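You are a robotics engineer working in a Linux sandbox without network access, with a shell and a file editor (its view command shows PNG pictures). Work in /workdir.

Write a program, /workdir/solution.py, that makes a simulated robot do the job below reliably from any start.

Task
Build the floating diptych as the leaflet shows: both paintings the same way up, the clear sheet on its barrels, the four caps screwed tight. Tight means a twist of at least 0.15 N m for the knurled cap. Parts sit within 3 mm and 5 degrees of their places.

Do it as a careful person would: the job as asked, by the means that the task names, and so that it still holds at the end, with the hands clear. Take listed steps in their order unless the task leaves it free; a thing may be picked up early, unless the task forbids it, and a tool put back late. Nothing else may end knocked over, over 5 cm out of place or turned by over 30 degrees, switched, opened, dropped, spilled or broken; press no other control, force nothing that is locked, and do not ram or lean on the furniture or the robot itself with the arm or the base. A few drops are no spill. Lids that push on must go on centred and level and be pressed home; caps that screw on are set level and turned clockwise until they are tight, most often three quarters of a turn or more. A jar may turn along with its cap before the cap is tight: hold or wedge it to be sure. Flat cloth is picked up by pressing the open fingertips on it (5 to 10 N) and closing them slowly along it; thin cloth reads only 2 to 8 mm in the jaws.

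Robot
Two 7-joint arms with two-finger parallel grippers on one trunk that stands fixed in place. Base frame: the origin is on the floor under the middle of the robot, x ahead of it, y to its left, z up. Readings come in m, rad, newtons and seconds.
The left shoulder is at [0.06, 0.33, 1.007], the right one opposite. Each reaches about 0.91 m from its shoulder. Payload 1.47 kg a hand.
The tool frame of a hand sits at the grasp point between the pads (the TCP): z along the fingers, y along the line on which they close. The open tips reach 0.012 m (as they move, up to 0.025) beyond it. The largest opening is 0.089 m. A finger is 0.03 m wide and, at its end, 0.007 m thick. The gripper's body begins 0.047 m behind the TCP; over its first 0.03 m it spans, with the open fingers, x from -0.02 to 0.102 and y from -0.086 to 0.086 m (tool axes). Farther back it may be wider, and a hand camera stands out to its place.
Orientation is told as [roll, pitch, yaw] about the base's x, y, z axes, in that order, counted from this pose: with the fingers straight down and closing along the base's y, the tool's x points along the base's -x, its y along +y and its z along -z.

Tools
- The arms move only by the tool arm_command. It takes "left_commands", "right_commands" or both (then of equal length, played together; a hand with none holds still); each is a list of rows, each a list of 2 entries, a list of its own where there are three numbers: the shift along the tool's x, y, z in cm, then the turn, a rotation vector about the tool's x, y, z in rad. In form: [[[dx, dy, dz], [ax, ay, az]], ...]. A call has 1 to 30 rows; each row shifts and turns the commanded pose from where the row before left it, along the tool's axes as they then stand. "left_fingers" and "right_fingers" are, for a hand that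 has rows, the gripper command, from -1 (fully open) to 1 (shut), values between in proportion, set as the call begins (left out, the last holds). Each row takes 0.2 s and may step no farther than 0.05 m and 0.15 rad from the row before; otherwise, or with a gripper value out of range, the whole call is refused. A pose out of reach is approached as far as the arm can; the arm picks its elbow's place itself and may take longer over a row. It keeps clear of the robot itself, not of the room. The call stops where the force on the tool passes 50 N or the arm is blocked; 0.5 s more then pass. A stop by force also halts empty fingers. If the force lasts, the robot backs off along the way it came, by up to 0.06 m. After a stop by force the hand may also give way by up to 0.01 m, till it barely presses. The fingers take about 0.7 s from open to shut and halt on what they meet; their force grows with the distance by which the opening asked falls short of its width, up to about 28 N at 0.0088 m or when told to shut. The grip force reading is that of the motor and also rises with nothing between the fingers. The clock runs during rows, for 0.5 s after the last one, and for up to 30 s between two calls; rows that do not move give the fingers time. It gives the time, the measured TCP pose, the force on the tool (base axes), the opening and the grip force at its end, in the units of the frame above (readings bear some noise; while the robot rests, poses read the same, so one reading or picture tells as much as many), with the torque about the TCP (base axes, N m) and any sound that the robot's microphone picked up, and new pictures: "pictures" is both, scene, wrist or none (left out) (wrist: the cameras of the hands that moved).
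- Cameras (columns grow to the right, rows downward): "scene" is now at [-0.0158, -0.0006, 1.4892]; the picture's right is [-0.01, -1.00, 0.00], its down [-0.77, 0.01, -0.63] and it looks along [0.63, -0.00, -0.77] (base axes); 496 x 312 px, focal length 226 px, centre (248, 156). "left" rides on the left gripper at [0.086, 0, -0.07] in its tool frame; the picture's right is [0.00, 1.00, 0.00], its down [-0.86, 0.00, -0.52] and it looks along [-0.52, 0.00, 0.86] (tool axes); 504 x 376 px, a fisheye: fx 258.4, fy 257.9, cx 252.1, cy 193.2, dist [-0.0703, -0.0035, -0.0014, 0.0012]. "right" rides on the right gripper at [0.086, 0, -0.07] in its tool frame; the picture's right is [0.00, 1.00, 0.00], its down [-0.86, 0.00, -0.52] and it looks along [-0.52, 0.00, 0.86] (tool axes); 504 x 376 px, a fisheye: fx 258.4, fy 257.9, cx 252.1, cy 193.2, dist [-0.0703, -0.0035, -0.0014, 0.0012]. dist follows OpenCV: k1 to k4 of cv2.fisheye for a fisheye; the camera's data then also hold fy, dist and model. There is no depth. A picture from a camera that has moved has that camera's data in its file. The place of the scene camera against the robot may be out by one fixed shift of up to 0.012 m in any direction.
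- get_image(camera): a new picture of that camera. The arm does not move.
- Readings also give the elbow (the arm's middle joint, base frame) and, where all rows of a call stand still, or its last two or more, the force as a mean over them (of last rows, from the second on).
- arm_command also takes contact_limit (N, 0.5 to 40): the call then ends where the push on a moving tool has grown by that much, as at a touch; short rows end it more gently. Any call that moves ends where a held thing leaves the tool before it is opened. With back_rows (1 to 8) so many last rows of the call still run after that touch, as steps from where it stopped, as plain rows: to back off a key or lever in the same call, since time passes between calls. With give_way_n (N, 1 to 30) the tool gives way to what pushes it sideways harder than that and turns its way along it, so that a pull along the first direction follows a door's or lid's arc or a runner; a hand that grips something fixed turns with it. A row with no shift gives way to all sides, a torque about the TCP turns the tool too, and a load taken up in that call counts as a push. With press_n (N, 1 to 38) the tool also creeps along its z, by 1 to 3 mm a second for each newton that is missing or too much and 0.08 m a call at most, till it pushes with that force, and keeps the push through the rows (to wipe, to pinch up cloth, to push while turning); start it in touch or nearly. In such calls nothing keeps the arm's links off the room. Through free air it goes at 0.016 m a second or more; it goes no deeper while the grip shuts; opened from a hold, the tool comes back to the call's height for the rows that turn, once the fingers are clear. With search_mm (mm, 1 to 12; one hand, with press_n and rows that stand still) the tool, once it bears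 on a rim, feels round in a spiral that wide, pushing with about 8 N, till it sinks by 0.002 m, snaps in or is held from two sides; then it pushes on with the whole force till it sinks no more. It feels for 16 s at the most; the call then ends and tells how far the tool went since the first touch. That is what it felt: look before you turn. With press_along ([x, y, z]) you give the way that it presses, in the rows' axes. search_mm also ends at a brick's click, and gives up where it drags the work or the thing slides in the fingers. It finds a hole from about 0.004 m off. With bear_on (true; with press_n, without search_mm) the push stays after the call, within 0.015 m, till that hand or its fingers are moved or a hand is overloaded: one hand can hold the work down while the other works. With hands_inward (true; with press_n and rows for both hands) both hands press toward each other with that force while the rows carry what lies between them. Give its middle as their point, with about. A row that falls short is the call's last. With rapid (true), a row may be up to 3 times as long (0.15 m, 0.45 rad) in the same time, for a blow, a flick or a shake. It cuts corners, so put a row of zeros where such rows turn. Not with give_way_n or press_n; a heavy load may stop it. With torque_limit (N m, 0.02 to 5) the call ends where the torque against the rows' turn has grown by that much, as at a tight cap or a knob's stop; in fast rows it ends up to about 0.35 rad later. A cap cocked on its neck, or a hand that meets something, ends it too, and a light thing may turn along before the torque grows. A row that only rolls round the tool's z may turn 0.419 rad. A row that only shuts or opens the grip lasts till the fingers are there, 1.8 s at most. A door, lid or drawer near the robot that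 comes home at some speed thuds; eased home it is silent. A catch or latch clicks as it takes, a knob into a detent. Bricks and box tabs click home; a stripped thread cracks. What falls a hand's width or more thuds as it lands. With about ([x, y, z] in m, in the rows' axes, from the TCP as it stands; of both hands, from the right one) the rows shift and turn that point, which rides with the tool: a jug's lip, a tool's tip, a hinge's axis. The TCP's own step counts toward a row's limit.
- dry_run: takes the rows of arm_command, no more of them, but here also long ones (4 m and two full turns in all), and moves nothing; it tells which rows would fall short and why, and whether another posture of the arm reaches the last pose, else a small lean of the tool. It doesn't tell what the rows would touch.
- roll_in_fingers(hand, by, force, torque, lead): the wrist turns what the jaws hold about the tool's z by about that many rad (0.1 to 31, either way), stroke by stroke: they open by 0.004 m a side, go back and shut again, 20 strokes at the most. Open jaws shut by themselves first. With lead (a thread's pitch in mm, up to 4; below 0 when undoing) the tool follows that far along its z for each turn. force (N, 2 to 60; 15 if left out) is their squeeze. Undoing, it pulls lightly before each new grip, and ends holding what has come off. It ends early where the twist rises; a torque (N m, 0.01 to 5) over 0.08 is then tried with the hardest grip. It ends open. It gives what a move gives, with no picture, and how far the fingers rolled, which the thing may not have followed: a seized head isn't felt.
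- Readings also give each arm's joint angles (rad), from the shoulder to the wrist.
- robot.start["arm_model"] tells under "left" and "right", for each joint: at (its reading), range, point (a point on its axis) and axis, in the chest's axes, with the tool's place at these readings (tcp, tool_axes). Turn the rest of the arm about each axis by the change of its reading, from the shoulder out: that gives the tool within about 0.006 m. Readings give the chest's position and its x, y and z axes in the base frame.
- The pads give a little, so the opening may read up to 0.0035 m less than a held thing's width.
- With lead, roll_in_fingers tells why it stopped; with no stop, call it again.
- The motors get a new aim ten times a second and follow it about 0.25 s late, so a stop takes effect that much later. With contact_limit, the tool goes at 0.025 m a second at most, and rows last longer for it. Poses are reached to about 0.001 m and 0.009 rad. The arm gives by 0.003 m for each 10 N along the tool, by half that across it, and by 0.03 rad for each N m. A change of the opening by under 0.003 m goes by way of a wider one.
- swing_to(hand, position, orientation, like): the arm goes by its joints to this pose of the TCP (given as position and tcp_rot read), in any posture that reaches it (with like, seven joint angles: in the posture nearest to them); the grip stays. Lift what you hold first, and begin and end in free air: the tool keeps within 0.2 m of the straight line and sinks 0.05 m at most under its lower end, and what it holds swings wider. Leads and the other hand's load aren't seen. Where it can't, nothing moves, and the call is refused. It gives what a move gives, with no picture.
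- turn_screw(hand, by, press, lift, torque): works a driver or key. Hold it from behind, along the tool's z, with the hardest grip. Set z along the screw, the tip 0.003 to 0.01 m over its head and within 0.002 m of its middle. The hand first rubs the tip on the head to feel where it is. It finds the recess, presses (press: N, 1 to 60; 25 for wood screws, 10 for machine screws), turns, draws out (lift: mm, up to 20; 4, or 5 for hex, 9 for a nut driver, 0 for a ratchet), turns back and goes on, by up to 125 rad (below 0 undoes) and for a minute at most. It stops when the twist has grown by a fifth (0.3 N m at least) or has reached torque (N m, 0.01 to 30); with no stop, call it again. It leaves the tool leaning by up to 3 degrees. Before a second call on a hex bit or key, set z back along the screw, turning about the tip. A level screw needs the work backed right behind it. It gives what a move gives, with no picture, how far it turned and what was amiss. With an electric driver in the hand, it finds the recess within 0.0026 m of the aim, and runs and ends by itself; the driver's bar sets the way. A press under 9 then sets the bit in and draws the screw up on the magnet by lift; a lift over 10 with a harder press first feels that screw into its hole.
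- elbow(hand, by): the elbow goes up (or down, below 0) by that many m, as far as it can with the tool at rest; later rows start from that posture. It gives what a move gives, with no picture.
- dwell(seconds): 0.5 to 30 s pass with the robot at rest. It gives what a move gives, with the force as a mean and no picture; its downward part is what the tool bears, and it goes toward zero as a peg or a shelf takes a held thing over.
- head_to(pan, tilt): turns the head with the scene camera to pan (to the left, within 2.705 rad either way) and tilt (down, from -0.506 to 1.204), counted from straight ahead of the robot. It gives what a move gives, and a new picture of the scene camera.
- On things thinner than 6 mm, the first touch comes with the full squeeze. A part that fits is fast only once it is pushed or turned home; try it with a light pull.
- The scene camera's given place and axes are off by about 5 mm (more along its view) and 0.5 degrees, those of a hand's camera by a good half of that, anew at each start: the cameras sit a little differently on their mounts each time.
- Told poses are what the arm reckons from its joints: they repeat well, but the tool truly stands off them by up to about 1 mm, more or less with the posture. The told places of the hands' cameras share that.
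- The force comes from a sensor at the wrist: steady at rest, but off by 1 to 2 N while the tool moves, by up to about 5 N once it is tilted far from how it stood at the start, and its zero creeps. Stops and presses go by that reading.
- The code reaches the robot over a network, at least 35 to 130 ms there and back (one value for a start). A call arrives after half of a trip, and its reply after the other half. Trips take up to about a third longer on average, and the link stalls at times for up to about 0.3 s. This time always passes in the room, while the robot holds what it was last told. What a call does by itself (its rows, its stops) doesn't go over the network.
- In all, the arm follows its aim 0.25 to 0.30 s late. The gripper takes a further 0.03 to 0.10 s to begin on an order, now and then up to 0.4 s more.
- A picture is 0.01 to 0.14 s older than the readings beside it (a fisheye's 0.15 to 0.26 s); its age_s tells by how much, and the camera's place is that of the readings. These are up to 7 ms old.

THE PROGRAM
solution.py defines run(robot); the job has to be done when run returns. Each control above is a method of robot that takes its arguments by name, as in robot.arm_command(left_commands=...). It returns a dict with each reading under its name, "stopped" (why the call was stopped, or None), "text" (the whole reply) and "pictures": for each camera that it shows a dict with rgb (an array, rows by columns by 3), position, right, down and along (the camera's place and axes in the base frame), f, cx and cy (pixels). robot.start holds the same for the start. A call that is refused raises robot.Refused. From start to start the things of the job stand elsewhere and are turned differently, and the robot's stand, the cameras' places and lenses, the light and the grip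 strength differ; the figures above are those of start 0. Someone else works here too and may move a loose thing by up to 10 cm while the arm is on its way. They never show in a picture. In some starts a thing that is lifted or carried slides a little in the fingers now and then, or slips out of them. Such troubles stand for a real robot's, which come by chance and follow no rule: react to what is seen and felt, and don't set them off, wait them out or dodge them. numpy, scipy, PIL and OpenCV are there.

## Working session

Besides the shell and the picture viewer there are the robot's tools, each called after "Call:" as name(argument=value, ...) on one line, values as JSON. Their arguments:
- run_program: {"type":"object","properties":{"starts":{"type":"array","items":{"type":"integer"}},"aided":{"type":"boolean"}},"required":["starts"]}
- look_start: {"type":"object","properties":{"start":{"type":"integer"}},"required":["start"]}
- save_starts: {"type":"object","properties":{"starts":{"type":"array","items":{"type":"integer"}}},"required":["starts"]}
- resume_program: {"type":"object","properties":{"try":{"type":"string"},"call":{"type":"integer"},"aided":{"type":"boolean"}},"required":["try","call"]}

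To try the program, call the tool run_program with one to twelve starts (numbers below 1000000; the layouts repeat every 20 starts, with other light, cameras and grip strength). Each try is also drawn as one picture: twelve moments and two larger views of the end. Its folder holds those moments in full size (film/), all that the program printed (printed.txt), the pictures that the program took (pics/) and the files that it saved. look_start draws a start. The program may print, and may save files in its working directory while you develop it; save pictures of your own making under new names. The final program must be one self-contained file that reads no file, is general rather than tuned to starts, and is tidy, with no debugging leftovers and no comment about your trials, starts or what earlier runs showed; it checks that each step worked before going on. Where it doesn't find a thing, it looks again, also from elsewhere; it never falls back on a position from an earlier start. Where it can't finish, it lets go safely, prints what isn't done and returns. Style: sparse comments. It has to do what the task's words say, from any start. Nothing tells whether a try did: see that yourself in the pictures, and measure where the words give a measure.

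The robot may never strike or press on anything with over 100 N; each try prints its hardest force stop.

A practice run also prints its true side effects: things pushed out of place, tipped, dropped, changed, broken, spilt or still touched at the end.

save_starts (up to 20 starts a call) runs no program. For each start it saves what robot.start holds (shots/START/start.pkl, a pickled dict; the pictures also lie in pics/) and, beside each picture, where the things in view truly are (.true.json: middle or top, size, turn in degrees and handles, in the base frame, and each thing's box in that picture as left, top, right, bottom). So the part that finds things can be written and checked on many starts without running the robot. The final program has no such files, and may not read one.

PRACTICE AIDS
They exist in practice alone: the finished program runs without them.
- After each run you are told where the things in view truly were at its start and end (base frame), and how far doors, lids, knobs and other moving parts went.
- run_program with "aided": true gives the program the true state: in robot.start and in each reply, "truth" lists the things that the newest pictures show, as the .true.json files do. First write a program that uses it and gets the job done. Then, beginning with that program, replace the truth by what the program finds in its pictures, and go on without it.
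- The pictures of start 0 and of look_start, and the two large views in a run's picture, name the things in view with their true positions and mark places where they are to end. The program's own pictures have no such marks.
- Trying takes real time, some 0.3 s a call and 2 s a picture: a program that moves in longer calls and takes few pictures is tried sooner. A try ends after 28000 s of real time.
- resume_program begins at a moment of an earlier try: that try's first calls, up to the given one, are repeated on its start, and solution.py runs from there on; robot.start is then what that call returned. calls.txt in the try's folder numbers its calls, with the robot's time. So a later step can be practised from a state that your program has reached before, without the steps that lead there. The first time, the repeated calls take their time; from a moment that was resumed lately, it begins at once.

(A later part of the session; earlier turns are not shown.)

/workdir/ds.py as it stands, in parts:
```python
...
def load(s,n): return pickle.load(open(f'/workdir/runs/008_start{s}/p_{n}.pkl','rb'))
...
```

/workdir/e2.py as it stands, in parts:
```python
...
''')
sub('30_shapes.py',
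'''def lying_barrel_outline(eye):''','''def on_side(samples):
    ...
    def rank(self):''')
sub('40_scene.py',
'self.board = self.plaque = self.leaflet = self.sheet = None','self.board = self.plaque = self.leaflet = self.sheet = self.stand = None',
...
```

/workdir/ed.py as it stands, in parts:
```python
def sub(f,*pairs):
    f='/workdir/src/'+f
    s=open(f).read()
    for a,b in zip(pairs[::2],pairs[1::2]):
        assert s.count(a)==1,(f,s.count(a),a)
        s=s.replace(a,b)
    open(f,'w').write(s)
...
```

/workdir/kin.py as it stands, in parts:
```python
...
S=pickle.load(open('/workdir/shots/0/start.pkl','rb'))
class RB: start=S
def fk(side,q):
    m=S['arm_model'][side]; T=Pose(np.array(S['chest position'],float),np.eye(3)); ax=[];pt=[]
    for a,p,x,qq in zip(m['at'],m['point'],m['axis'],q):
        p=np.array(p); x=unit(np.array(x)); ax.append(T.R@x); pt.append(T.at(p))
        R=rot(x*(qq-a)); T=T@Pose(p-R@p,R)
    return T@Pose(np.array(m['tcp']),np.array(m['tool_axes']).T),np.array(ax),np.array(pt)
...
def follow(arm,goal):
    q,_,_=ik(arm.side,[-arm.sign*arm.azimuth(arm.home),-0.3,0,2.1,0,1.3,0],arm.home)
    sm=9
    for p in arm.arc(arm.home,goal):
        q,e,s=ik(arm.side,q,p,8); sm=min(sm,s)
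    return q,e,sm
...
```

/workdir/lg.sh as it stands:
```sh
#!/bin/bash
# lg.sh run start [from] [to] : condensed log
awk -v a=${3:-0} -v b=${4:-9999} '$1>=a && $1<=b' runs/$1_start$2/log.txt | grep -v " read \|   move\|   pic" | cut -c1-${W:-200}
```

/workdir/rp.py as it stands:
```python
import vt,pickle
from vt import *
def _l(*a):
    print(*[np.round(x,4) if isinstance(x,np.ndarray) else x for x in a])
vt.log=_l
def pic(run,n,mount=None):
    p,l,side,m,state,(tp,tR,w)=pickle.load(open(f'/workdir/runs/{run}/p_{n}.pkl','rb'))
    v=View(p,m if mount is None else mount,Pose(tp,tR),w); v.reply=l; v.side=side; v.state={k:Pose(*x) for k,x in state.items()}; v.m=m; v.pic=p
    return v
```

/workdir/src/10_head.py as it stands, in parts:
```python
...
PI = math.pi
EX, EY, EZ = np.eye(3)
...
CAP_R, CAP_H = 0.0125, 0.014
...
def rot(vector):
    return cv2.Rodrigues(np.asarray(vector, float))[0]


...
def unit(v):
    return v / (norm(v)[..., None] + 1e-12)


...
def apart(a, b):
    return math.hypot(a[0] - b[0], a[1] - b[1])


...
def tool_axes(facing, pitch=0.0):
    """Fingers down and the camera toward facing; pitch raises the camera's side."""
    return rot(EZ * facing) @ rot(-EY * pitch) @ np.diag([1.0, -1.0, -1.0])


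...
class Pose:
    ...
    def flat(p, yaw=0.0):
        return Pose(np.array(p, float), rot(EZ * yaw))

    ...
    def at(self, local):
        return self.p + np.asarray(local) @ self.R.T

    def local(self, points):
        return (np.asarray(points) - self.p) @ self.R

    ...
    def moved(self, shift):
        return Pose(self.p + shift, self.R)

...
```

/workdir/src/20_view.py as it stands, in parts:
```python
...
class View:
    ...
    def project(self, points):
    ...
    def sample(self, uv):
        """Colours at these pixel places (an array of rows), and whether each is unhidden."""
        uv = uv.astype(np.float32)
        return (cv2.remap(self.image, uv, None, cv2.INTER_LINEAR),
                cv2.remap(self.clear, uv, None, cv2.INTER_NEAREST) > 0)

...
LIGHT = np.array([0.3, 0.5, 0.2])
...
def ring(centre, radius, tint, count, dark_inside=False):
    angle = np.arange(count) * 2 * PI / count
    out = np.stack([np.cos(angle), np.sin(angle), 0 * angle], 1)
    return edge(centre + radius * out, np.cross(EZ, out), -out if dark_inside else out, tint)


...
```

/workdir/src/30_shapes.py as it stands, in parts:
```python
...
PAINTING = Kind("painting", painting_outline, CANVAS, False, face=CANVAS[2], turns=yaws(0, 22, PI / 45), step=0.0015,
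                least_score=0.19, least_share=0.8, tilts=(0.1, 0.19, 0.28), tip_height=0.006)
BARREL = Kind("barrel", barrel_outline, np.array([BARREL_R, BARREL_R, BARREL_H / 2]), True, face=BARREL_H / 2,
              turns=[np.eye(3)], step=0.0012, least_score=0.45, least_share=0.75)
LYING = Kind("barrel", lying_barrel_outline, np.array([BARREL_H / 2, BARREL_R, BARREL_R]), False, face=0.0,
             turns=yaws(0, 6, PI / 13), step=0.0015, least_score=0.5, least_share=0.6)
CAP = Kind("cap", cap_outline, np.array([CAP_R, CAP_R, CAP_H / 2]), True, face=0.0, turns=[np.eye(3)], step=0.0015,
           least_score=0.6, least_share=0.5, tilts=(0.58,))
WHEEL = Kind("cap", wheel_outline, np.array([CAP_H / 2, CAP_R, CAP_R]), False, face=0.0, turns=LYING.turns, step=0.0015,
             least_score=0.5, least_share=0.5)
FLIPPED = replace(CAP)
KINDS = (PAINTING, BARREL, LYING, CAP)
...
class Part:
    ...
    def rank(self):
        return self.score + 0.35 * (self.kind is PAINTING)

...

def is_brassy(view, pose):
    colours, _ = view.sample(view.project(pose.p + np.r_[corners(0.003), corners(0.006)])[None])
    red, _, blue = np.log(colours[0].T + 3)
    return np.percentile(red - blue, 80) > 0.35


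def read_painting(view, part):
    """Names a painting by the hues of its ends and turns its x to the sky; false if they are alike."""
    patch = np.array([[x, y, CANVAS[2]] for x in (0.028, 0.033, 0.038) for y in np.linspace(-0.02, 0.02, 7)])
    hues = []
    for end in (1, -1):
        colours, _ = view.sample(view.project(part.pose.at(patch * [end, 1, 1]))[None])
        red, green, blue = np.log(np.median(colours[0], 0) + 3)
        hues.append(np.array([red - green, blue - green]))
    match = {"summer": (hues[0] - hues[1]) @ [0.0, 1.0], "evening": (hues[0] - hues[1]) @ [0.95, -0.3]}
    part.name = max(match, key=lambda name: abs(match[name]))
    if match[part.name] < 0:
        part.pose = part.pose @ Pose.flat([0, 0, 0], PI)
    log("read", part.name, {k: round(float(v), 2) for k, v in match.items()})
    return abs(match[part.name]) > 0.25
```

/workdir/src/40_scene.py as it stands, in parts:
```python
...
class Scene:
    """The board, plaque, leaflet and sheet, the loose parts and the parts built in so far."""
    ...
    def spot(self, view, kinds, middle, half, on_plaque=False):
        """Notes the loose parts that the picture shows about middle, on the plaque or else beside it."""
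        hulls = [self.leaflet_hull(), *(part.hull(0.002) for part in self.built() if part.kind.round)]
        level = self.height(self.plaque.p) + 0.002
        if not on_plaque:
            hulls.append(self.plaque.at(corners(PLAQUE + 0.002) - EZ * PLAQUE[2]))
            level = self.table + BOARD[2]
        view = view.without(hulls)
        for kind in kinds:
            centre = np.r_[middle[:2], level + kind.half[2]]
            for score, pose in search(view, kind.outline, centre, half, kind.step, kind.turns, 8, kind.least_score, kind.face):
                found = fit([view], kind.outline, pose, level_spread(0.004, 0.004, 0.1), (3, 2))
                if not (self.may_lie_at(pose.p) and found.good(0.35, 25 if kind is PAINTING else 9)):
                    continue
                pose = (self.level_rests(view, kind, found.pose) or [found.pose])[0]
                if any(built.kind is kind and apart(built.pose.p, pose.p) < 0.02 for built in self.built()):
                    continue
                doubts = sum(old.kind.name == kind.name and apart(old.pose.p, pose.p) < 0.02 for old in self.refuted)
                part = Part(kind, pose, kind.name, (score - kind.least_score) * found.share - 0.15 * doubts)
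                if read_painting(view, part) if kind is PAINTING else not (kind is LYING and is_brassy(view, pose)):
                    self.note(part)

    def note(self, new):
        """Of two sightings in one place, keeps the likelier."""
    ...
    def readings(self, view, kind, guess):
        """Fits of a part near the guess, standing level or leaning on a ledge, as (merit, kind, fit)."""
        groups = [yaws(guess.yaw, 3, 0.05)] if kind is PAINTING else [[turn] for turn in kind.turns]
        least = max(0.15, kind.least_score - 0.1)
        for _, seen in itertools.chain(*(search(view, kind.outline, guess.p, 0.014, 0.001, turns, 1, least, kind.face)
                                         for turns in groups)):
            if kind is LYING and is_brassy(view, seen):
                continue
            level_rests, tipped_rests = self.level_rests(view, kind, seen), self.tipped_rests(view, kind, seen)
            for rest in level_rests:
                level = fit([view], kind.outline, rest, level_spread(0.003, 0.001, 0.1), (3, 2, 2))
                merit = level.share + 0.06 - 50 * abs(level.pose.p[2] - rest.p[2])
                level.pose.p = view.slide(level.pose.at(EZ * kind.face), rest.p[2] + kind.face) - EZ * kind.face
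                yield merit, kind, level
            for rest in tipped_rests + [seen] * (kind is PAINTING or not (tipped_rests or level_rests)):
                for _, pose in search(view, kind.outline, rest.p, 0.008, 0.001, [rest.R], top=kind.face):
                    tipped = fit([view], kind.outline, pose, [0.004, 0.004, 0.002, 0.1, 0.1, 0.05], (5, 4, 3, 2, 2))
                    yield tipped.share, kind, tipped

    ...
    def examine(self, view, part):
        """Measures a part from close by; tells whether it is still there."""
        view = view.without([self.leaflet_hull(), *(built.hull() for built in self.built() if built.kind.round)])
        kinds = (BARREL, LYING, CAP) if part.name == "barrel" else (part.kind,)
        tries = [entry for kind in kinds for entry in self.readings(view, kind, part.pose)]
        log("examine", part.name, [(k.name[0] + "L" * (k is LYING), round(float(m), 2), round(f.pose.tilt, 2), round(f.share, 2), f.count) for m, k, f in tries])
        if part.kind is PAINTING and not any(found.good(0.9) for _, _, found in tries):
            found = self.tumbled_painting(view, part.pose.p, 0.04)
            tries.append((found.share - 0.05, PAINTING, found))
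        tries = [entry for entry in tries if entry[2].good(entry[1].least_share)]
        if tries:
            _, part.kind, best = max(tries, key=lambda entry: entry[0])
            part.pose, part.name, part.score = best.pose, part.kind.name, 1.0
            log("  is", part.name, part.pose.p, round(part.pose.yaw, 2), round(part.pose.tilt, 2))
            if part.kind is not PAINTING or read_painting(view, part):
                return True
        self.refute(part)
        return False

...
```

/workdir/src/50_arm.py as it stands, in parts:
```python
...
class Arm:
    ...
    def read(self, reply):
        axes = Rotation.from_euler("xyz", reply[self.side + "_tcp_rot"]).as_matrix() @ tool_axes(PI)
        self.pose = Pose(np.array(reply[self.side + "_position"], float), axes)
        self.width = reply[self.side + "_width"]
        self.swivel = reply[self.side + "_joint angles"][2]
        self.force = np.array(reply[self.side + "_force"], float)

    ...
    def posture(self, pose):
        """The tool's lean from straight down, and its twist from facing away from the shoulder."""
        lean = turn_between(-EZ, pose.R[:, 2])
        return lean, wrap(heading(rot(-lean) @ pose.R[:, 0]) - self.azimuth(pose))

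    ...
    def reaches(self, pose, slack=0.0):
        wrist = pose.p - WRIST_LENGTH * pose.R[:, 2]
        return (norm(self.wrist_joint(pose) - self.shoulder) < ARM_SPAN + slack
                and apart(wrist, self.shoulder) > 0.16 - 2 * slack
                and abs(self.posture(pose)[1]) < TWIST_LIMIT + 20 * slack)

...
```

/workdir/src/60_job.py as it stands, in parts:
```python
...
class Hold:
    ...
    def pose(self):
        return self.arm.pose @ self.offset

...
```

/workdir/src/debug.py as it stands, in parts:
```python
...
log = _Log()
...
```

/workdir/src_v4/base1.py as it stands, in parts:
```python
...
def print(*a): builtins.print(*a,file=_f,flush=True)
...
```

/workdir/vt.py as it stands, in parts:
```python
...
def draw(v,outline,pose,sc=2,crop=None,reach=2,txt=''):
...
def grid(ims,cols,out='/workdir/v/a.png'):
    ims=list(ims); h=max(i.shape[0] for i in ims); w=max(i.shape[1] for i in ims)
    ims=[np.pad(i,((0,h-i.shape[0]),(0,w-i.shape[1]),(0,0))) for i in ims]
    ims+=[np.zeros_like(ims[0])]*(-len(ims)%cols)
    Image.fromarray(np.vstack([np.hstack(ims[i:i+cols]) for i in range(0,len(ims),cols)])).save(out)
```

```bash
cd /workdir; for s in 1010 1016; do W=230 ./lg.sh 015 $s 45 | grep -v "survey\|board"; done; cat kin.py | head -50
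```

```text
51 plan cap C [0.5556 -0.2725 0.7559] right 0.01 True lean/twist ([0.0000 -0.0000 0.0000] -0.1085) 0.042
53 examine cap ((c 0.85 0 0.8 32))
53   is cap [0.5550 -0.2722 0.7559] 0 0
53 plan 0.001366 -0.15 True right
58 aside cap [0.6152 -0.0549 0.7626] True ([1.0591 0.5642 -0.0000] 1.981)
63 believed [0.6144 -0.0556 0.7614] 2.067
65 SHOT wheel 18 {'name': 'knurled cap', 'centre': [0.614, -0.058, 0.761], 'size': [0.025, 0.025, 0.014], 'yaw': 26.0, 'tilt': 87, 'foot_top_z': [0.743, 0.78]}
67 SHOT wheel 19 {'name': 'knurled cap', 'centre': [0.614, -0.058, 0.761], 'size': [0.025, 0.025, 0.014], 'yaw': 26.0, 'tilt': 87, 'foot_top_z': [0.743, 0.78]}
69 SHOT wheel 20 {'name': 'knurled cap', 'centre': [0.614, -0.058, 0.761], 'size': [0.025, 0.025, 0.014], 'yaw': 26.0, 'tilt': 87, 'foot_top_z': [0.743, 0.78]}
71 SHOT wheel 21 {'name': 'knurled cap', 'centre': [0.614, -0.058, 0.761], 'size': [0.025, 0.025, 0.014], 'yaw': 26.0, 'tilt': 87, 'foot_top_z': [0.743, 0.78]}
74 SHOT wheel 23 {'name': 'knurled cap', 'centre': [0.614, -0.058, 0.761], 'size': [0.025, 0.025, 0.014], 'yaw': 26.0, 'tilt': 87, 'foot_top_z': [0.743, 0.78]}
77 SHOT wheel 25 {'name': 'knurled cap', 'centre': [0.614, -0.058, 0.761], 'size': [0.025, 0.025, 0.014], 'yaw': 26.0, 'tilt': 87, 'foot_top_z': [0.743, 0.78]}
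77 plan 0.07324 -0.15 True right
82 aside cap [0.6152 -0.0549 0.7584] True ([1.0591 0.5642 -0.0000] 1.972)
87 believed [0.6151 -0.0555 0.7559] 0
89 SHOT flipped 26 {'name': 'knurled cap', 'centre': [0.616, -0.057, 0.756], 'size': [0.025, 0.025, 0.014], 'yaw': 65.0, 'tilt': 180, 'foot_top_z': [0.749, 0.763]}
91 SHOT flipped 27 {'name': 'knurled cap', 'centre': [0.616, -0.057, 0.756], 'size': [0.025, 0.025, 0.014], 'yaw': 65.0, 'tilt': 180, 'foot_top_z': [0.749, 0.763]}
93 SHOT flipped 28 {'name': 'knurled cap', 'centre': [0.616, -0.057, 0.756], 'size': [0.025, 0.025, 0.014], 'yaw': 65.0, 'tilt': 180, 'foot_top_z': [0.749, 0.763]}
95 SHOT flipped 29 {'name': 'knurled cap', 'centre': [0.616, -0.057, 0.756], 'size': [0.025, 0.025, 0.014], 'yaw': 65.0, 'tilt': 180, 'foot_top_z': [0.749, 0.763]}
98 SHOT flipped 31 {'name': 'knurled cap', 'centre': [0.616, -0.057, 0.756], 'size': [0.025, 0.025, 0.014], 'yaw': 65.0, 'tilt': 180, 'foot_top_z': [0.749, 0.763]}
101 SHOT flipped 33 {'name': 'knurled cap', 'centre': [0.616, -0.057, 0.756], 'size': [0.025, 0.025, 0.014], 'yaw': 65.0, 'tilt': 180, 'foot_top_z': [0.749, 0.763]}
46 calibrate right [0.5850 -0.0297 0.7711] [0.5850 -0.0297 0.7667] [0.7 -0.6 3.1] 0.97 [0.6 -4.2 -6.4 -0.1 1.1 2.2]
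61 plan cap C [0.5304 -0.2302 0.7557] right 0.01 True lean/twist ([0.0000 -0.0000 0.0000] -0.2159) 0.042
64 examine cap ((c 0.87 0 0.82 33))
64   is cap [0.5308 -0.2308 0.7557] 0.01 0
64 plan 0.008592 -0.15 True right
70 aside cap [0.6163 -0.3450 0.7624] True ([1.2000 0.0022 -0.0000] 2.021)
75 believed [0.6164 -0.3451 0.7612] 1.574
77 SHOT wheel 18 {'name': 'knurled cap', 'centre': [0.607, -0.35, 0.761], 'size': [0.025, 0.025, 0.014], 'yaw': -9.0, 'tilt': 87, 'foot_top_z': [0.745, 0.778]}
79 SHOT wheel 19 {'name': 'knurled cap', 'centre': [0.607, -0.35, 0.761], 'size': [0.025, 0.025, 0.014], 'yaw': -9.0, 'tilt': 87, 'foot_top_z': [0.745, 0.778]}
81 SHOT wheel 20 {'name': 'knurled cap', 'centre': [0.607, -0.35, 0.761], 'size': [0.025, 0.025, 0.014], 'yaw': -9.0, 'tilt': 87, 'foot_top_z': [0.745, 0.778]}
83 SHOT wheel 21 {'name': 'knurled cap', 'centre': [0.607, -0.35, 0.761], 'size': [0.025, 0.025, 0.014], 'yaw': -9.0, 'tilt': 87, 'foot_top_z': [0.745, 0.778]}
87 SHOT wheel 23 {'name': 'knurled cap', 'centre': [0.607, -0.35, 0.761], 'size': [0.025, 0.025, 0.014], 'yaw': -9.0, 'tilt': 87, 'foot_top_z': [0.745, 0.778]}
91 SHOT wheel 25 {'name': 'knurled cap', 'centre': [0.607, -0.35, 0.761], 'size': [0.025, 0.025, 0.014], 'yaw': -9.0, 'tilt': 87, 'foot_top_z': [0.745, 0.778]}
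91 plan 0.08922 -0.15 True right
97 aside cap [0.6763 -0.3449 0.7583] True ([1.2000 0.0056 -0.0000] 1.975)
102 believed [0.6761 -0.3452 0.7557] 0
104 SHOT flipped 26 {'name': 'knurled cap', 'centre': [0.676, -0.347, 0.756], 'size': [0.025, 0.025, 0.014], 'yaw': 71.0, 'tilt': 180, 'foot_top_z': [0.749, 0.763]}
106 SHOT flipped 27 {'name': 'knurled cap', 'centre': [0.676, -0.347, 0.756], 'size': [0.025, 0.025, 0.014], 'yaw': 71.0, 'tilt': 180, 'foot_top_z': [0.749, 0.763]}
108 SHOT flipped 28 {'name': 'knurled cap', 'centre': [0.676, -0.347, 0.756], 'size': [0.025, 0.025, 0.014], 'yaw': 71.0, 'tilt': 180, 'foot_top_z': [0.749, 0.763]}
110 SHOT flipped 29 {'name': 'knurled cap', 'centre': [0.676, -0.347, 0.756], 'size': [0.025, 0.025, 0.014], 'yaw': 71.0, 'tilt': 180, 'foot_top_z': [0.749, 0.763]}
114 SHOT flipped 31 {'name': 'knurled cap', 'centre': [0.676, -0.347, 0.756], 'size': [0.025, 0.025, 0.014], 'yaw': 71.0, 'tilt': 180, 'foot_top_z': [0.749, 0.763]}
118 SHOT flipped 33 {'name': 'knurled cap', 'centre': [0.676, -0.347, 0.756], 'size': [0.025, 0.025, 0.014], 'yaw': 71.0, 'tilt': 180, 'foot_top_z': [0.749, 0.763]}
import glob,sys,pickle
exec(compile(''.join(open(f).read() for f in sorted(glob.glob('/workdir/src/[1-7]0_*.py'))),'all','exec'))
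np.set_printoptions(precision=2,suppress=True,linewidth=170)
def log(*a): pass
S=pickle.load(open('/workdir/shots/0/start.pkl','rb'))
class RB: start=S
def fk(side,q):
    m=S['arm_model'][side]; T=Pose(np.array(S['chest position'],float),np.eye(3)); ax=[];pt=[]
    for a,p,x,qq in zip(m['at'],m['point'],m['axis'],q):
        p=np.array(p); x=unit(np.array(x)); ax.append(T.R@x); pt.append(T.at(p))
        R=rot(x*(qq-a)); T=T@Pose(p-R@p,R)
    return T@Pose(np.array(m['tcp']),np.array(m['tool_axes']).T),np.array(ax),np.array(pt)
def ik(side,q,goal,n=30):
    q=np.array(q,float)
    for _ in range(n):
        T,ax,pt=fk(side,q); e=np.r_[goal.p-T.p,0.3*rotvec(goal.R@T.R.T)]
        J=np.vstack([np.cross(ax,T.p-pt).T,0.3*ax.T])
        q+=J.T@np.linalg.solve(J@J.T+1e-5*np.eye(6),e)
    return q,norm(e),np.linalg.svd(J)[1].min()
def follow(arm,goal):
    q,_,_=ik(arm.side,[-arm.sign*arm.azimuth(arm.home),-0.3,0,2.1,0,1.3,0],arm.home)
    sm=9
    for p in arm.arc(arm.home,goal):
        q,e,s=ik(arm.side,q,p,8); sm=min(sm,s)
    return q,e,sm
if __name__=='__main__':
  arm=Arm(RB,'right',Scene())
  print(follow(arm,arm.home))
  for d in (0.35,0.45,0.55,0.65):
    for tw in (0,0.8,1.57,-1.57,2.2):
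        p=np.array([0.06+d,-0.3,0.78]); g=Pose(p,tool_axes(tw,1.05))
        q,e,s=follow(arm,g); T,ax,pt=fk('right',q)
        print(d,tw,q,round(e,4),round(s,3),'wj',pt[5],arm.wrist_joint(g),'elbow',pt[3],arm.reaches(g),np.round(arm.posture(g)[1],2))
```

```bash
cd /workdir; cat > t35.py <<'E'
from rp import *
import re
ims=[]
for run in ('015_start1010','015_start1016'):
    for l in open(f'runs/{run}/log.txt'):
        m=re.match(r'\d+ SHOT (\w+) (\d+) (.*)',l)
        if m:
            t=eval(m[3]); v=pic(run,int(m[2]))
            im=draw(v,None,Pose.flat(t['centre']),2,44,txt=m[1]+m[2]); ims.append(im)
grid(ims,6)
E
python t35.py
```

```text
(no output)
```

View /workdir/v/a.png

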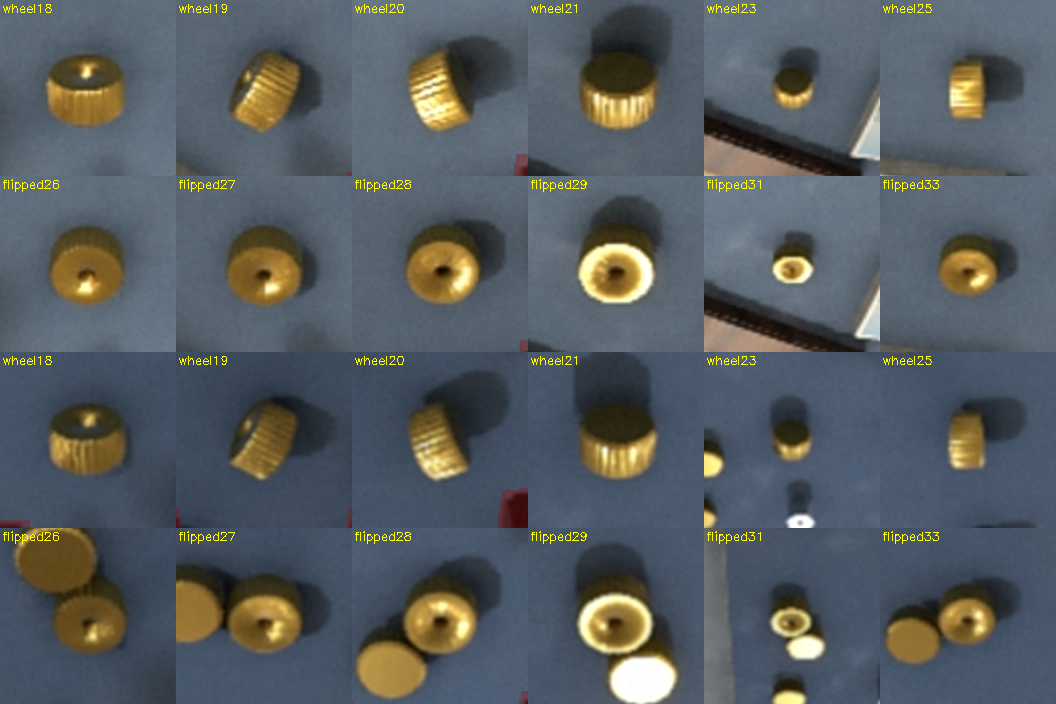

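```bash
cd /workdir; grep survey runs/015_start1016/log.txt | cut -c1-600; cat > t36.py <<'E'
from rp import *
import re,glob
vt.log=lambda *a:None
def scene_of(v):
    sc=Scene(); sc.board,sc.plaque,sc.leaflet,sc.sheet=(v.state[k] for k in ('board','plaque','leaflet','sheet')); sc.stand=sc.sheet
    return sc
def shades(view,face,radii):
    pts=np.concatenate([ring(0*EZ,r,LIGHT,12)[:,0] for r in radii])
    c,_=view.sample(view.project(face.at(pts))[None]); return c[0]@LIGHT+10
def stats(v,kind,pose):
    if kind is WHEEL:
        s=np.sign(pose.local(v.eye.p)[0]); face=pose@Pose(EX*s*CAP_H/2,rot(EY*PI/2))
    else: face=pose.moved(pose.R[:,2]*CAP_H/2)
    a=shades(v,face,(0.0005,0.0015,0.003)); b=shades(v,face,(0.005,0.007,0.0085))
    al=np.r_[a,b]
    return 'hole %.2f spot %.2f uneven %.2f'%(a.min()/np.percentile(b,25),a.max()/np.median(b),np.std(np.log(al)))
cases=[]
for run in ('015_start1010','015_start1016'):
    for l in open(f'runs/{run}/log.txt'):
        m=re.match(r'\d+ SHOT (\w+) (\d+) (.*)',l)
        if m and m[2] not in ('23','31'): cases.append((run,int(m[2]),m[1],np.array(eval(m[3])['centre'])))
for d in sorted(glob.glob('runs/014_*')+glob.glob('runs/011_start4[46]')):
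    n=None
    for l in open(d+'/log.txt'):
        m=re.match(r'\d+    pic (\d+)',l)
        if m: n=int(m[1])
        m=re.match(r'\d+   is cap \[(.*?)\] \S+ (\S+)',l)
        if m and '52' not in d: cases.append((d[5:],n,'up'+m[2],np.array(m[1].split(),float)))
pickle.dump(cases,open('capcases.pkl','wb'))
for run,n,tag,p in cases:
    v=pic(run,n); sc=scene_of(v); out=[]
    for kind in (CAP,WHEEL):
        tr=list(sc.readings(v,kind,Pose.flat(p+[0.003,-0.002,0])))
        if tr:
            m,k,f=max(tr,key=lambda e:e[0]); out.append('%.2f t%.2f e%.1f %s'%(m,f.pose.tilt,apart(f.pose.p,p)*1000,stats(v,kind,f.pose)))
        else: out.append('-')
    print(run[-4:],n,tag,' | '.join(out))
E
python t36.py
```

```text
61 survey ((summer [0.4117 -0.1891 0.7562] 0.48) (evening [0.5693 -0.4661 0.7562] 0.37) (barrel [0.5276 -0.3582 0.7597] 0.46) (barrel [0.4855 -0.3564 0.7597] 0.46) (barrel [0.5948 -0.2665 0.7597] 0.43) (barrel [0.4430 -0.4468 0.7597] 0.37) (cap [0.5304 -0.2302 0.7557] 0.19) (cap [0.6739 -0.2547 0.7557] 0.19) (cap [0.8235 -0.4299 0.7467] 0.14)) 12
1010 18 wheel 0.69 t0.00 e4.1 hole 1.07 spot 1.54 uneven 0.18 | 0.95 t0.00 e0.5 hole 0.98 spot 3.21 uneven 0.46
1010 19 wheel 0.58 t0.00 e5.4 hole 1.05 spot 1.19 uneven 0.16 | 0.88 t0.00 e0.3 hole 0.79 spot 2.21 uneven 0.27
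1010 20 wheel 0.54 t0.00 e4.2 hole 1.11 spot 1.35 uneven 0.34 | 0.80 t0.00 e0.9 hole 0.99 spot 1.08 uneven 0.08
1010 21 wheel 0.85 t0.00 e4.5 hole 1.11 spot 1.46 uneven 0.44 | 1.04 t0.00 e0.8 hole 0.97 spot 1.11 uneven 0.05
1010 25 wheel 0.47 t0.00 e6.2 hole 1.17 spot 1.31 uneven 0.35 | 0.99 t0.00 e1.6 hole 1.03 spot 1.05 uneven 0.04
1010 26 flipped 1.06 t0.00 e0.8 hole 0.59 spot 2.26 uneven 0.31 | 0.73 t0.00 e3.5 hole 1.04 spot 1.38 uneven 0.15
1010 27 flipped 1.06 t0.00 e0.7 hole 0.37 spot 1.70 uneven 0.43 | 0.69 t0.00 e3.5 hole 1.04 spot 1.64 uneven 0.22
1010 28 flipped 1.00 t0.00 e0.8 hole 0.17 spot 0.79 uneven 0.62 | 0.60 t0.00 e2.8 hole 1.26 spot 1.22 uneven 0.24
1010 29 flipped 0.95 t0.00 e0.7 hole 0.27 spot 0.75 uneven 0.52 | 0.68 t0.00 e3.6 hole 1.40 spot 3.50 uneven 0.61
1010 33 flipped 1.00 t0.00 e0.6 hole 0.40 spot 0.99 uneven 0.41 | 0.76 t0.00 e3.3 hole 0.94 spot 2.31 uneven 0.37
1016 18 wheel 0.68 t0.00 e3.5 hole 1.00 spot 1.40 uneven 0.22 | 0.97 t0.00 e0.9 hole 0.92 spot 3.36 uneven 0.48
1016 19 wheel 0.43 t0.00 e4.0 hole 1.09 spot 1.14 uneven 0.15 | 0.86 t0.00 e0.6 hole 0.95 spot 2.09 uneven 0.25
1016 20 wheel 0.53 t0.00 e3.8 hole 1.21 spot 1.31 uneven 0.36 | 0.89 t0.00 e0.6 hole 0.97 spot 0.98 uneven 0.10
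1016 21 wheel 0.80 t0.00 e3.6 hole 1.00 spot 1.36 uneven 0.44 | 1.04 t0.00 e0.7 hole 1.00 spot 1.04 uneven 0.04
1016 25 wheel 0.47 t0.00 e5.9 hole 1.18 spot 1.08 uneven 0.20 | 0.98 t0.00 e0.6 hole 1.01 spot 1.03 uneven 0.08
1016 26 flipped 0.88 t0.00 e0.7 hole 0.50 spot 2.18 uneven 0.31 | 0.74 t0.00 e4.3 hole 1.03 spot 1.32 uneven 0.21
1016 27 flipped 0.95 t0.00 e0.9 hole 0.43 spot 1.32 uneven 0.41 | 0.68 t0.00 e5.1 hole 1.07 spot 2.69 uneven 0.41
1016 28 flipped 1.01 t0.00 e0.3 hole 0.25 spot 0.71 uneven 0.58 | 0.62 t0.00 e2.5 hole 1.32 spot 1.48 uneven 0.38
1016 29 flipped 1.03 t0.00 e0.8 hole 0.31 spot 1.47 uneven 0.48 | 0.67 t0.00 e4.8 hole 1.06 spot 3.71 uneven 0.61
1016 33 flipped 0.93 t0.00 e0.8 hole 0.36 spot 0.76 uneven 0.45 | 0.72 t0.00 e4.3 hole 1.83 spot 1.70 uneven 0.42
rt41 61 up0 0.75 t0.00 e0.0 hole 0.98 spot 1.02 uneven 0.02 | 0.50 t0.00 e0.1 hole 1.00 spot 1.03 uneven 0.02
rt41 67 up0.62 1.00 t0.62 e0.1 hole 0.98 spot 1.03 uneven 0.01 | 0.90 t0.30 e0.2 hole 0.99 spot 1.03 uneven 0.01
rt41 68 up0 0.84 t0.00 e0.1 hole 1.00 spot 1.02 uneven 0.01 | 0.65 t0.00 e1.6 hole 1.01 spot 1.03 uneven 0.11
rt41 79 up0 0.82 t0.00 e0.0 hole 1.00 spot 1.02 uneven 0.01 | 0.68 t0.00 e1.5 hole 0.99 spot 1.02 uneven 0.09
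rt41 85 up0 0.79 t0.00 e0.1 hole 1.00 spot 1.01 uneven 0.01 | 0.68 t0.00 e1.2 hole 1.00 spot 1.01 uneven 0.05
rt59 52 up0 0.65 t0.00 e0.1 hole 1.01 spot 1.04 uneven 0.04 | 0.66 t0.00 e0.7 hole 1.04 spot 1.01 uneven 0.08
rt59 58 up0 0.65 t0.00 e0.0 hole 0.99 spot 1.03 uneven 0.01 | 0.63 t0.00 e0.7 hole 1.00 spot 1.02 uneven 0.04
rt59 64 up0.64 1.00 t0.64 e0.0 hole 0.99 spot 1.02 uneven 0.01 | 0.82 t0.28 e0.3 hole 1.00 spot 1.03 uneven 0.01
rt59 65 up0 0.90 t0.00 e0.1 hole 0.98 spot 1.01 uneven 0.01 | 0.65 t0.00 e1.5 hole 1.03 spot 1.02 uneven 0.21
rt59 71 up0.66 0.97 t0.66 e0.0 hole 1.00 spot 1.03 uneven 0.01 | 0.75 t0.00 e1.1 hole 0.97 spot 1.10 uneven 0.06
rt59 72 up0 0.86 t0.00 e0.0 hole 0.98 spot 1.02 uneven 0.01 | 0.65 t0.00 e1.4 hole 1.00 spot 1.05 uneven 0.09
rt60 51 up0 0.75 t0.00 e0.1 hole 0.99 spot 1.03 uneven 0.01 | 0.50 t0.00 e0.4 hole 0.98 spot 1.02 uneven 0.01
rt60 57 up0 0.74 t0.00 e0.1 hole 1.02 spot 1.03 uneven 0.04 | 0.65 t0.00 e0.8 hole 1.18 spot 1.04 uneven 0.13
rt60 63 up0.58 1.00 t0.58 e0.0 hole 0.99 spot 1.01 uneven 0.02 | 0.68 t0.00 e0.9 hole 1.03 spot 1.08 uneven 0.06
rt60 64 up0.59 1.00 t0.59 e0.0 hole 0.99 spot 1.00 uneven 0.01 | 0.89 t0.00 e4.3 hole 1.00 spot 1.07 uneven 0.05
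rt60 65 up0 0.71 t0.00 e0.0 hole 0.99 spot 1.02 uneven 0.01 | 0.71 t0.00 e1.6 hole 0.98 spot 1.02 uneven 0.07
rt60 105 up0.52 0.82 t0.52 e0.0 hole 0.99 spot 1.02 uneven 0.01 | 0.55 t0.32 e0.8 hole 0.99 spot 1.02 uneven 0.04
rt60 106 up0.45 1.00 t0.45 e0.0 hole 0.99 spot 1.01 uneven 0.01 | 0.78 t0.33 e0.6 hole 1.00 spot 1.01 uneven 0.01
rt60 107 up0 0.76 t0.00 e0.1 hole 0.99 spot 1.01 uneven 0.01 | 0.68 t0.00 e1.8 hole 1.01 spot 1.06 uneven 0.11
rt63 37 up0 0.99 t0.00 e0.1 hole 0.98 spot 1.02 uneven 0.01 | 0.78 t0.00 e5.3 hole 0.91 spot 2.48 uneven 0.45
rt63 43 up0 0.98 t0.00 e0.0 hole 0.98 spot 1.02 uneven 0.02 | 0.78 t0.00 e5.3 hole 0.97 spot 2.71 uneven 0.42
rt63 55 up0 0.90 t0.00 e0.1 hole 1.00 spot 1.02 uneven 0.01 | 0.59 t0.00 e1.2 hole 1.07 spot 1.04 uneven 0.12
rt63 61 up0 0.88 t0.00 e0.1 hole 0.99 spot 1.04 uneven 0.02 | 0.64 t0.00 e1.1 hole 0.98 spot 1.04 uneven 0.12
rt63 67 up0.56 1.00 t0.56 e0.0 hole 0.98 spot 1.04 uneven 0.02 | 0.81 t0.00 e1.5 hole 0.97 spot 1.02 uneven 0.02
rt63 68 up0 0.87 t0.00 e0.0 hole 0.98 spot 1.03 uneven 0.02 | 0.61 t0.00 e1.2 hole 0.96 spot 1.01 uneven 0.12
rt63 74 up0.53 0.95 t0.53 e0.0 hole 0.99 spot 1.05 uneven 0.02 | 0.84 t0.00 e0.1 hole 0.98 spot 1.08 uneven 0.06
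rt63 75 up0 0.85 t0.00 e0.0 hole 0.98 spot 1.03 uneven 0.02 | 0.70 t0.00 e1.2 hole 0.98 spot 1.03 uneven 0.08
```

```bash
cd /workdir; cat > t37.py <<'E'
from kin import *
print(S['arm_model']['right']['range'])
arm=Arm(RB,'right',Scene())
for d in (0.38,0.46,0.54,0.62):
  for tw in (0.8,1.2,1.6,2.0,-0.8,-1.2,-1.6,-2.0):
    p=np.array([0.06+d,-0.3,0.765]); g=Pose(p,tool_axes(tw,1.2))
    q,e,s=follow(arm,g); T,ax,pt=fk('right',q)
    print(d,tw,q,round(e,4),round(s,3),'elb',pt[3],arm.reaches(g),np.round(arm.posture(g)[1],2))
E
python t37.py; grep -h -A3 " aside .* True" runs/015_start101*/log.txt | cut -c1-170
```

```text
[[-3.05433, 3.05433], [-2.02458, 2.05949], [-3.05433, 3.05433], [-0.05236, 3.15905], [-3.05433, 3.05433], [-1.65806, 3.10669], [-3.05433, 3.05433]]
0.38 0.8 [ 0.26  0.47 -0.66  2.71  1.97  1.44 -2.98] 0.0 0.072 elb [ 0.23 -0.32  1.25] True 1.35
0.38 1.2 [-0.18  0.5  -0.31  2.45  1.45  1.37 -2.94] 0.0 0.115 elb [ 0.24 -0.38  1.24] True 1.76
0.38 1.6 [-0.35  0.62 -0.1   2.17  1.04  1.42 -2.85] 0.0 0.136 elb [ 0.26 -0.41  1.22] True 2.08
0.38 2.0 [-0.41  0.76  0.06  1.89  0.69  1.55 -2.78] 0.0 0.128 elb [ 0.28 -0.42  1.18] True 2.36
0.38 -0.8 [-1.04 -1.41  2.17  2.73  0.41  0.12  1.7 ] 0.0 0.065 elb [-0.05 -0.05  1.03] True -1.53
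0.38 -1.2 [-1.21 -1.31  2.05  2.45  0.16  0.63  1.93] 0.0 0.088 elb [ 0.   -0.04  1.06] True -1.89
0.38 -1.6 [-1.57 -1.14  2.13  2.13 -0.03  1.07  2.16] 0.0 0.071 elb [ 0.1  -0.05  1.1 ] True -2.19
0.38 -2.0 [-0.04  0.96  0.63  1.72 -0.94  1.93  3.04] 0.0 0.057 elb [ 0.32 -0.31  1.14] True -2.47
0.46 0.8 [ 0.05  0.5  -0.37  2.48  2.    1.28 -2.88] 0.0 0.089 elb [ 0.25 -0.34  1.24] True 1.22
0.46 1.2 [-0.26  0.6  -0.15  2.21  1.47  1.3  -2.8 ] 0.0 0.13 elb [ 0.26 -0.39  1.22] True 1.66
0.46 1.6 [-0.4   0.75  0.02  1.9   1.03  1.42 -2.69] 0.0 0.129 elb [ 0.28 -0.42  1.18] True 2.01
0.46 2.0 [-0.44  0.95  0.15  1.54  0.66  1.63 -2.61] 0.0 0.105 elb [ 0.31 -0.44  1.14] True 2.31
0.46 -0.8 [-1.31 -1.48  2.09  2.52  0.36  0.06  1.61] 0.0 0.069 elb [ 0.03 -0.03  1.01] True -1.38
0.46 -1.2 [-1.49 -1.31  2.04  2.23 -0.03  0.62  1.97] 0.0 0.081 elb [ 0.08 -0.04  1.06] True -1.78
0.46 -1.6 [-0.05  0.98  0.69  1.75 -1.31  1.89  2.83] 0.0 0.041 elb [ 0.33 -0.31  1.14] True -2.11
0.46 -2.0 [ 0.1   1.08  0.48  1.36 -0.97  1.98  2.83] 0.0 0.084 elb [ 0.34 -0.28  1.1 ] True -2.41
0.54 0.8 [-0.07  0.6  -0.19  2.22  1.99  1.15 -2.78] 0.0 0.1 elb [ 0.27 -0.35  1.22] True 1.14
0.54 1.2 [-0.32  0.73 -0.02  1.95  1.44  1.23 -2.65] 0.0 0.132 elb [ 0.28 -0.4   1.19] True 1.58
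0.54 1.6 [-0.43  0.93  0.11  1.57  0.99  1.43 -2.52] 0.0 0.108 elb [ 0.3  -0.43  1.14] True 1.95
0.54 2.0 [-0.42  1.23  0.24  1.03  0.62  1.76 -2.41] 0.0 0.063 elb [ 0.33 -0.44  1.06] True 2.27
0.54 -0.8 [-1.56 -1.51  2.01  2.28  0.2   0.06  1.65] 0.0 0.064 elb [ 0.11 -0.04  1.  ] True -1.27
0.54 -1.2 [-1.82 -1.22  2.13  1.94 -0.35  0.69  2.12] 0.0 0.058 elb [ 0.17 -0.06  1.08] True -1.69
0.54 -1.6 [ 0.06  1.1   0.58  1.41 -1.37  1.88  2.63] 0.0 0.07 elb [ 0.34 -0.28  1.1 ] True -2.04
0.54 -2.0 [ 0.28  1.37  0.31  0.74 -1.02  2.07  2.52] 0.0 0.04 elb [ 0.34 -0.23  1.02] False -2.36
0.62 0.8 [-0.17  0.74 -0.04  1.93  1.93  1.01 -2.66] 0.0 0.103 elb [ 0.29 -0.37  1.19] True 1.09
0.62 1.2 [-0.35  0.91  0.09  1.63  1.37  1.17 -2.48] 0.0 0.115 elb [ 0.31 -0.42  1.15] True 1.53
0.62 1.6 [-0.42  1.19  0.2   1.12  0.91  1.48 -2.3 ] 0.0 0.072 elb [ 0.33 -0.44  1.07] True 1.91
0.62 2.0 [-2.68  6.03  2.09  0.74 -4.43  1.19  6.48] 1.0272 0.034 elb [ 0.17 -0.33  1.28] False 2.25
0.62 -0.8 [-1.83 -1.47  1.97  1.99 -0.2   0.13  1.89] 0.0 0.054 elb [ 0.18 -0.06  1.02] True -1.2
0.62 -1.2 [-0.09  1.11  0.69  1.52 -1.79  1.7   2.46] 0.0 0.052 elb [ 0.34 -0.32  1.1 ] True -1.63
0.62 -1.6 [ 0.23  1.33  0.41  0.89 -1.38  1.84  2.36] 0.0 0.055 elb [ 0.34 -0.24  1.03] True -1.99
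0.62 -2.0 [ 0.81  1.63 -1.39  0.86  0.36  1.83  1.91] 0.2618 0.021 elb [ 0.3  -0.16  0.98] False -2.32
58 aside cap [0.6152 -0.0549 0.7626] True ([1.0591 0.5642 -0.0000] 1.981)
59    move ((r [0.6263 -0.0736 0.8437] (1.4 -0.4 0.9) 5 (0 0.2 -0.5) 0.0253 q (-0.16 1.13 0.44)))  106.2 
60    move ((r [0.6251 -0.0728 0.7961] (0.2 0.4 -0.2) 8 (-0.1 0.4 -0.3) 0.0253 q (-0.15 1.22 0.43)))  107.4 
61    move ((r [0.6243 -0.0737 0.7743] (-0.6 -0.5 8) 9 (-0.1 0.4 -0.4) 0.0253 q (-0.14 1.28 0.43))) {'contact_limit': 3} 110 stopped in row 10 (right hand): TOUCH; the co
--
82 aside cap [0.6152 -0.0549 0.7584] True ([1.0591 0.5642 -0.0000] 1.972)
83    move ((r [0.6222 -0.0679 0.8447] (0.2 -0.1 0.4) 4 (-0.3 0.3 -0.6) 0.0253 q (-0.15 1.11 0.42)))  144.2 
84    move ((r [0.6220 -0.0665 0.7955] (-0 1.3 -0.8) 4 (-0.4 0.5 -0.6) 0.0253 q (-0.13 1.21 0.41)))  145.6 
85    move ((r [0.6219 -0.0684 0.7752] (-0.1 -0.6 8.9) 2 (-0.3 0.5 0) 0.0253 q (-0.13 1.26 0.41))) {'contact_limit': 3} 148.1 stopped in row 10 (right hand): TOUCH; the c
--
70 aside cap [0.6163 -0.3450 0.7624] True ([1.2000 0.0022 -0.0000] 2.021)
71    move ((r [0.6159 -0.3675 0.8106] (-0.4 -0.4 1.2) 8 (-1.3 -0.9 -0.3) 0.0252 q (-0.64 0.94 0.26)))  117.9 
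72    move ((r [0.6164 -0.3666 0.7964] (0.1 0.5 -0) 5 (-1.2 -1 -0.3) 0.0252 q (-0.63 0.98 0.26)))  118.7 
73    move ((r [0.6165 -0.3672 0.7853] (0.2 -0.1 18.9) 6 (-1.4 -0.9 -0.4) 0.0252 q (-0.63 1 0.26))) {'contact_limit': 3} 120.7 stopped in row 7 (right hand): TOUCH; the c
--
97 aside cap [0.6763 -0.3449 0.7583] True ([1.2000 0.0056 -0.0000] 1.975)
98    move ((r [0.6764 -0.3601 0.8092] (0.1 -0 -0.1) 4 (-1.6 -1.1 -0.3) 0.0252 q (-0.6 1.16 0.36)))  157.7 
99    move ((r [0.6765 -0.3602 0.7964] (0.2 -0.1 0.1) 3 (-1.1 -0.9 -0.3) 0.0252 q (-0.6 1.19 0.36)))  158.6 
100    move ((r [0.6762 -0.3603 0.7746] (-0.1 -0.2 8.3) 6 (-1.3 -1.3 -0.5) 0.0252 q (-0.59 1.23 0.36))) {'contact_limit': 3} 161.2 stopped in row 10 (right hand): TOUCH; 
```

```bash
cd /workdir; cat > e3.py <<'E'
from ed import *
sub('30_shapes.py',
'''def read_painting(view, part):''','''def face_shades(view, face):
    """The brightness in the middle of a cap's face and around that."""
    circles = np.stack([ring(0 * EZ, r, LIGHT, 12)[:, 0] for r in (0.0005, 0.0015, 0.003, 0.005, 0.007, 0.0085)])
    shades = np.log(view.sample(view.project(face.at(circles)))[0] @ LIGHT + 10)
    return shades[:3], shades[3:]


def read_cap(view, merit, kind, found):
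    """Tells a cap's closed face, which is plain, from its threaded one, and amends a reading by that."""
    if kind is CAP:
        middle, around = face_shades(view, found.pose @ Pose.flat(EZ * CAP_H / 2))
        if middle.min() < np.percentile(around, 25) - 0.3 and found.pose.tilt < 0.07:
            return merit, FLIPPED, found
        return merit + 0.15 * (np.std([middle, around]) < 0.1), CAP, found
    side = unit(found.pose.local(view.eye.p))[0]
    if kind is WHEEL and abs(side) > 0.3:
        middle, around = face_shades(view, found.pose @ Pose(np.sign(side) * EX * CAP_H / 2, rot(EY * PI / 2)))
        if (middle.max() > np.median(around) + 0.4) == (side > 0):
            found.pose = found.pose @ Pose.flat([0, 0, 0], PI)
    return merit, kind, found


def read_painting(view, part):''',
'''        return self.score + 0.35 * (self.kind is PAINTING)''','''        return self.score + 0.35 * (self.kind is PAINTING) + 0.15 * (self.kind is CAP)''')
sub('40_scene.py',
'''        kinds = (BARREL, LYING, CAP) if part.name == "barrel" else (part.kind,)
        tries = [entry for kind in kinds for entry in self.readings(view, kind, part.pose)]
        log("examine", part.name, [(k.name[0] + "L" * (k is LYING), round''','''        kinds = {"barrel": (BARREL, LYING, CAP, WHEEL), "cap": (CAP, WHEEL)}.get(part.name, [PAINTING])
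        tries = [read_cap(view, *entry) for kind in kinds for entry in self.readings(view, kind, part.pose)]
        log("examine", part.name, [(kind_name(k), round''',
'''            if kind is LYING and is_brassy(view, seen):
                continue
''','''            if kind in (LYING, WHEEL) and is_brassy(view, seen) != (kind is WHEEL):
                continue
''',
'''                if read_painting(view, part) if kind is PAINTING else not (kind is LYING and is_brassy(view, pose)):
                    self.note(part)
''','''                if read_painting(view, part) if kind is PAINTING else has_its_colour(view, kind, pose):
                    self.note(part)
''',
'''            if kind in (LYING, WHEEL) and is_brassy(view, seen) != (kind is WHEEL):
''','''            if not has_its_colour(view, kind, seen):
''')
sub('30_shapes.py',
'''def is_brassy(view, pose):
    colours''','''def has_its_colour(view, kind, pose):
    """Parts on their sides have like outlines, but only the caps are of brass."""
    colours''',
'''    return np.percentile(red - blue, 80) > 0.35
''','''    return kind not in (LYING, WHEEL) or (np.percentile(red - blue, 80) > 0.35) == (kind is WHEEL)
''')
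E
python e3.py; cat >> vt.py <<'E'
def kind_name(kind): return {PAINTING: "P", BARREL: "B", LYING: "L", CAP: "C", WHEEL: "W", FLIPPED: "F"}[kind]
def scene_of(v):
    sc=Scene(); sc.board,sc.plaque,sc.leaflet,sc.sheet=(v.state[k] for k in ('board','plaque','leaflet','sheet')); sc.stand=sc.sheet
    return sc
E
cat > t38.py <<'E'
from rp import *
import time
vt.log=lambda *a:None
cases=pickle.load(open('capcases.pkl','rb'))
t=time.time(); out=[]
for run,n,tag,p in cases:
    v=pic(run,n); sc=scene_of(v); r=[]
    for name,kind in (('cap',CAP),('barrel',LYING)):
        part=Part(kind,Pose.flat(p+[0.003,-0.002,0]),name,0.2)
        ok=sc.examine(v,part); r.append(kind_name(part.kind)*ok+('%.2f'%part.pose.yaw if part.kind is WHEEL else '%.1f'%part.pose.tilt))
    out.append('%s:%s'%(tag,'/'.join(r)))
print(' '.join(out),(time.time()-t)/len(cases)/2)
for run,ns in (('015_start1010',(18,20,23,25,31,33)),('015_start1016',(23,25,31,33))):
    for n in ns:
        v=pic(run,n); sc=scene_of(v); p=[c[3] for c in cases if c[0]==run and abs(c[1]-n)<=2 and (c[1]<26)==(n<26)][0]
        for kinds in ([CAP],[WHEEL]):
            sc.sightings=[]; t=time.time(); sc.spot(v,kinds,p,0.2)
            print(run[-4:],n,kind_name(kinds[0]),[(round(apart(s.pose.p,p)*1000),round(s.score,2)) for s in sc.sightings],round(time.time()-t,1))
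# survey of 1016
import re
L=open('runs/015_start1016/log.txt').read()
ns=[int(x) for x in re.findall(r'pic (\d+)',L[:L.index(' board [')])][-5:]
sc=scene_of(pic('015_start1016',ns[-1]+1))
for n in ns:
    v=pic('015_start1016',n); sc.sightings=[]; sc.spot(v,KINDS,np.array([0.666,-0.323,0.75]),0.1)
    print(n,[(kind_name(s.kind),s.pose.p[:2].round(3).tolist(),round(s.score,2)) for s in sc.sightings if apart(s.pose.p,[0.666,-0.323])<0.03])
E
python t38.py
```

```text
wheel:W-1.01/W-1.01 wheel:W-1.05/W-1.05 wheel:W-1.05/W-1.05 wheel:W-1.10/W-1.10 wheel:W-1.05/W-1.05 flipped:F0.0/F0.0 flipped:F0.0/F0.0 flipped:F0.0/F0.0 flipped:F0.0/F0.0 flipped:F0.0/F0.0 wheel:W-1.58/W-1.58 wheel:W-1.54/W-1.54 wheel:W-1.49/W-1.49 wheel:W-1.57/W-1.57 wheel:W-1.50/W-1.50 flipped:F0.0/F0.0 flipped:F0.0/F0.0 flipped:F0.0/F0.0 flipped:F0.0/F0.0 flipped:F0.0/F0.0 up0:C0.0/C0.0 up0.62:C0.6/C0.6 up0:C0.0/C0.0 up0:C0.0/C0.0 up0:C0.0/C0.0 up0:C0.0/C0.0 up0:C0.0/C0.0 up0.64:C0.6/C0.6 up0:C0.0/C0.0 up0.66:C0.7/C0.7 up0:C0.0/C0.0 up0:C0.0/C0.0 up0:C0.0/C0.0 up0.58:C0.6/C0.6 up0.59:C0.6/C0.6 up0:C0.0/C0.0 up0.52:C0.5/C0.5 up0.45:C0.4/C0.4 up0:C0.0/C0.0 up0:C0.0/C0.0 up0:C0.0/C0.0 up0:C0.0/C0.0 up0:C0.0/C0.0 up0.56:C0.6/C0.6 up0:C0.0/C0.0 up0.53:C0.5/C0.5 up0:C0.0/C0.0 0.10685723639549093
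1010 18 C [(5, 0.14)] 0.0
1010 18 W [(0, 0.35), (202, 0.03), (110, 0.03)] 0.1
1010 20 C [(4, 0.11)] 0.0
1010 20 W [(2, 0.2), (204, 0.24)] 0.1
1010 23 C [(5, 0.23)] 0.0
1010 23 W [(1, 0.34), (203, 0.1), (106, 0.01)] 0.1
1010 25 C [(6, 0.03), (108, 0.01)] 0.0
1010 25 W [(2, 0.37), (99, 0.07), (202, 0.09), (68, 0.01)] 0.1
1010 31 C [(0, 0.16)] 0.0
1010 31 W [(7, 0.27), (205, 0.03), (110, 0.01)] 0.1
1010 33 C [(1, 0.28), (110, 0.01)] 0.0
1010 33 W [(3, 0.27), (102, 0.07), (204, 0.06)] 0.1
1016 23 C [(66, 0.19), (117, 0.2), (5, 0.21)] 0.0
1016 23 W [(62, 0.23), (1, 0.33), (110, 0.25)] 0.1
1016 25 C [(65, 0.15), (116, 0.16), (5, 0.04)] 0.0
1016 25 W [(1, 0.36), (116, 0.14), (67, 0.18), (222, 0.02)] 0.1
1016 31 C [(92, 0.19), (1, 0.16), (170, 0.03)] 0.0
1016 31 W [(84, 0.25), (6, 0.26), (171, 0.07), (23, 0.09)] 0.1
1016 33 C [(1, 0.25), (92, 0.23), (28, 0.2), (170, 0.01)] 0.0
1016 33 W [(91, 0.2), (27, 0.21), (5, 0.22), (170, 0.08)] 0.1
12 []
13 [('C', [0.668, -0.322], 0.22)]
14 []
15 [('C', [0.666, -0.321], 0.16)]
16 [('C', [0.666, -0.322], 0.13)]
```

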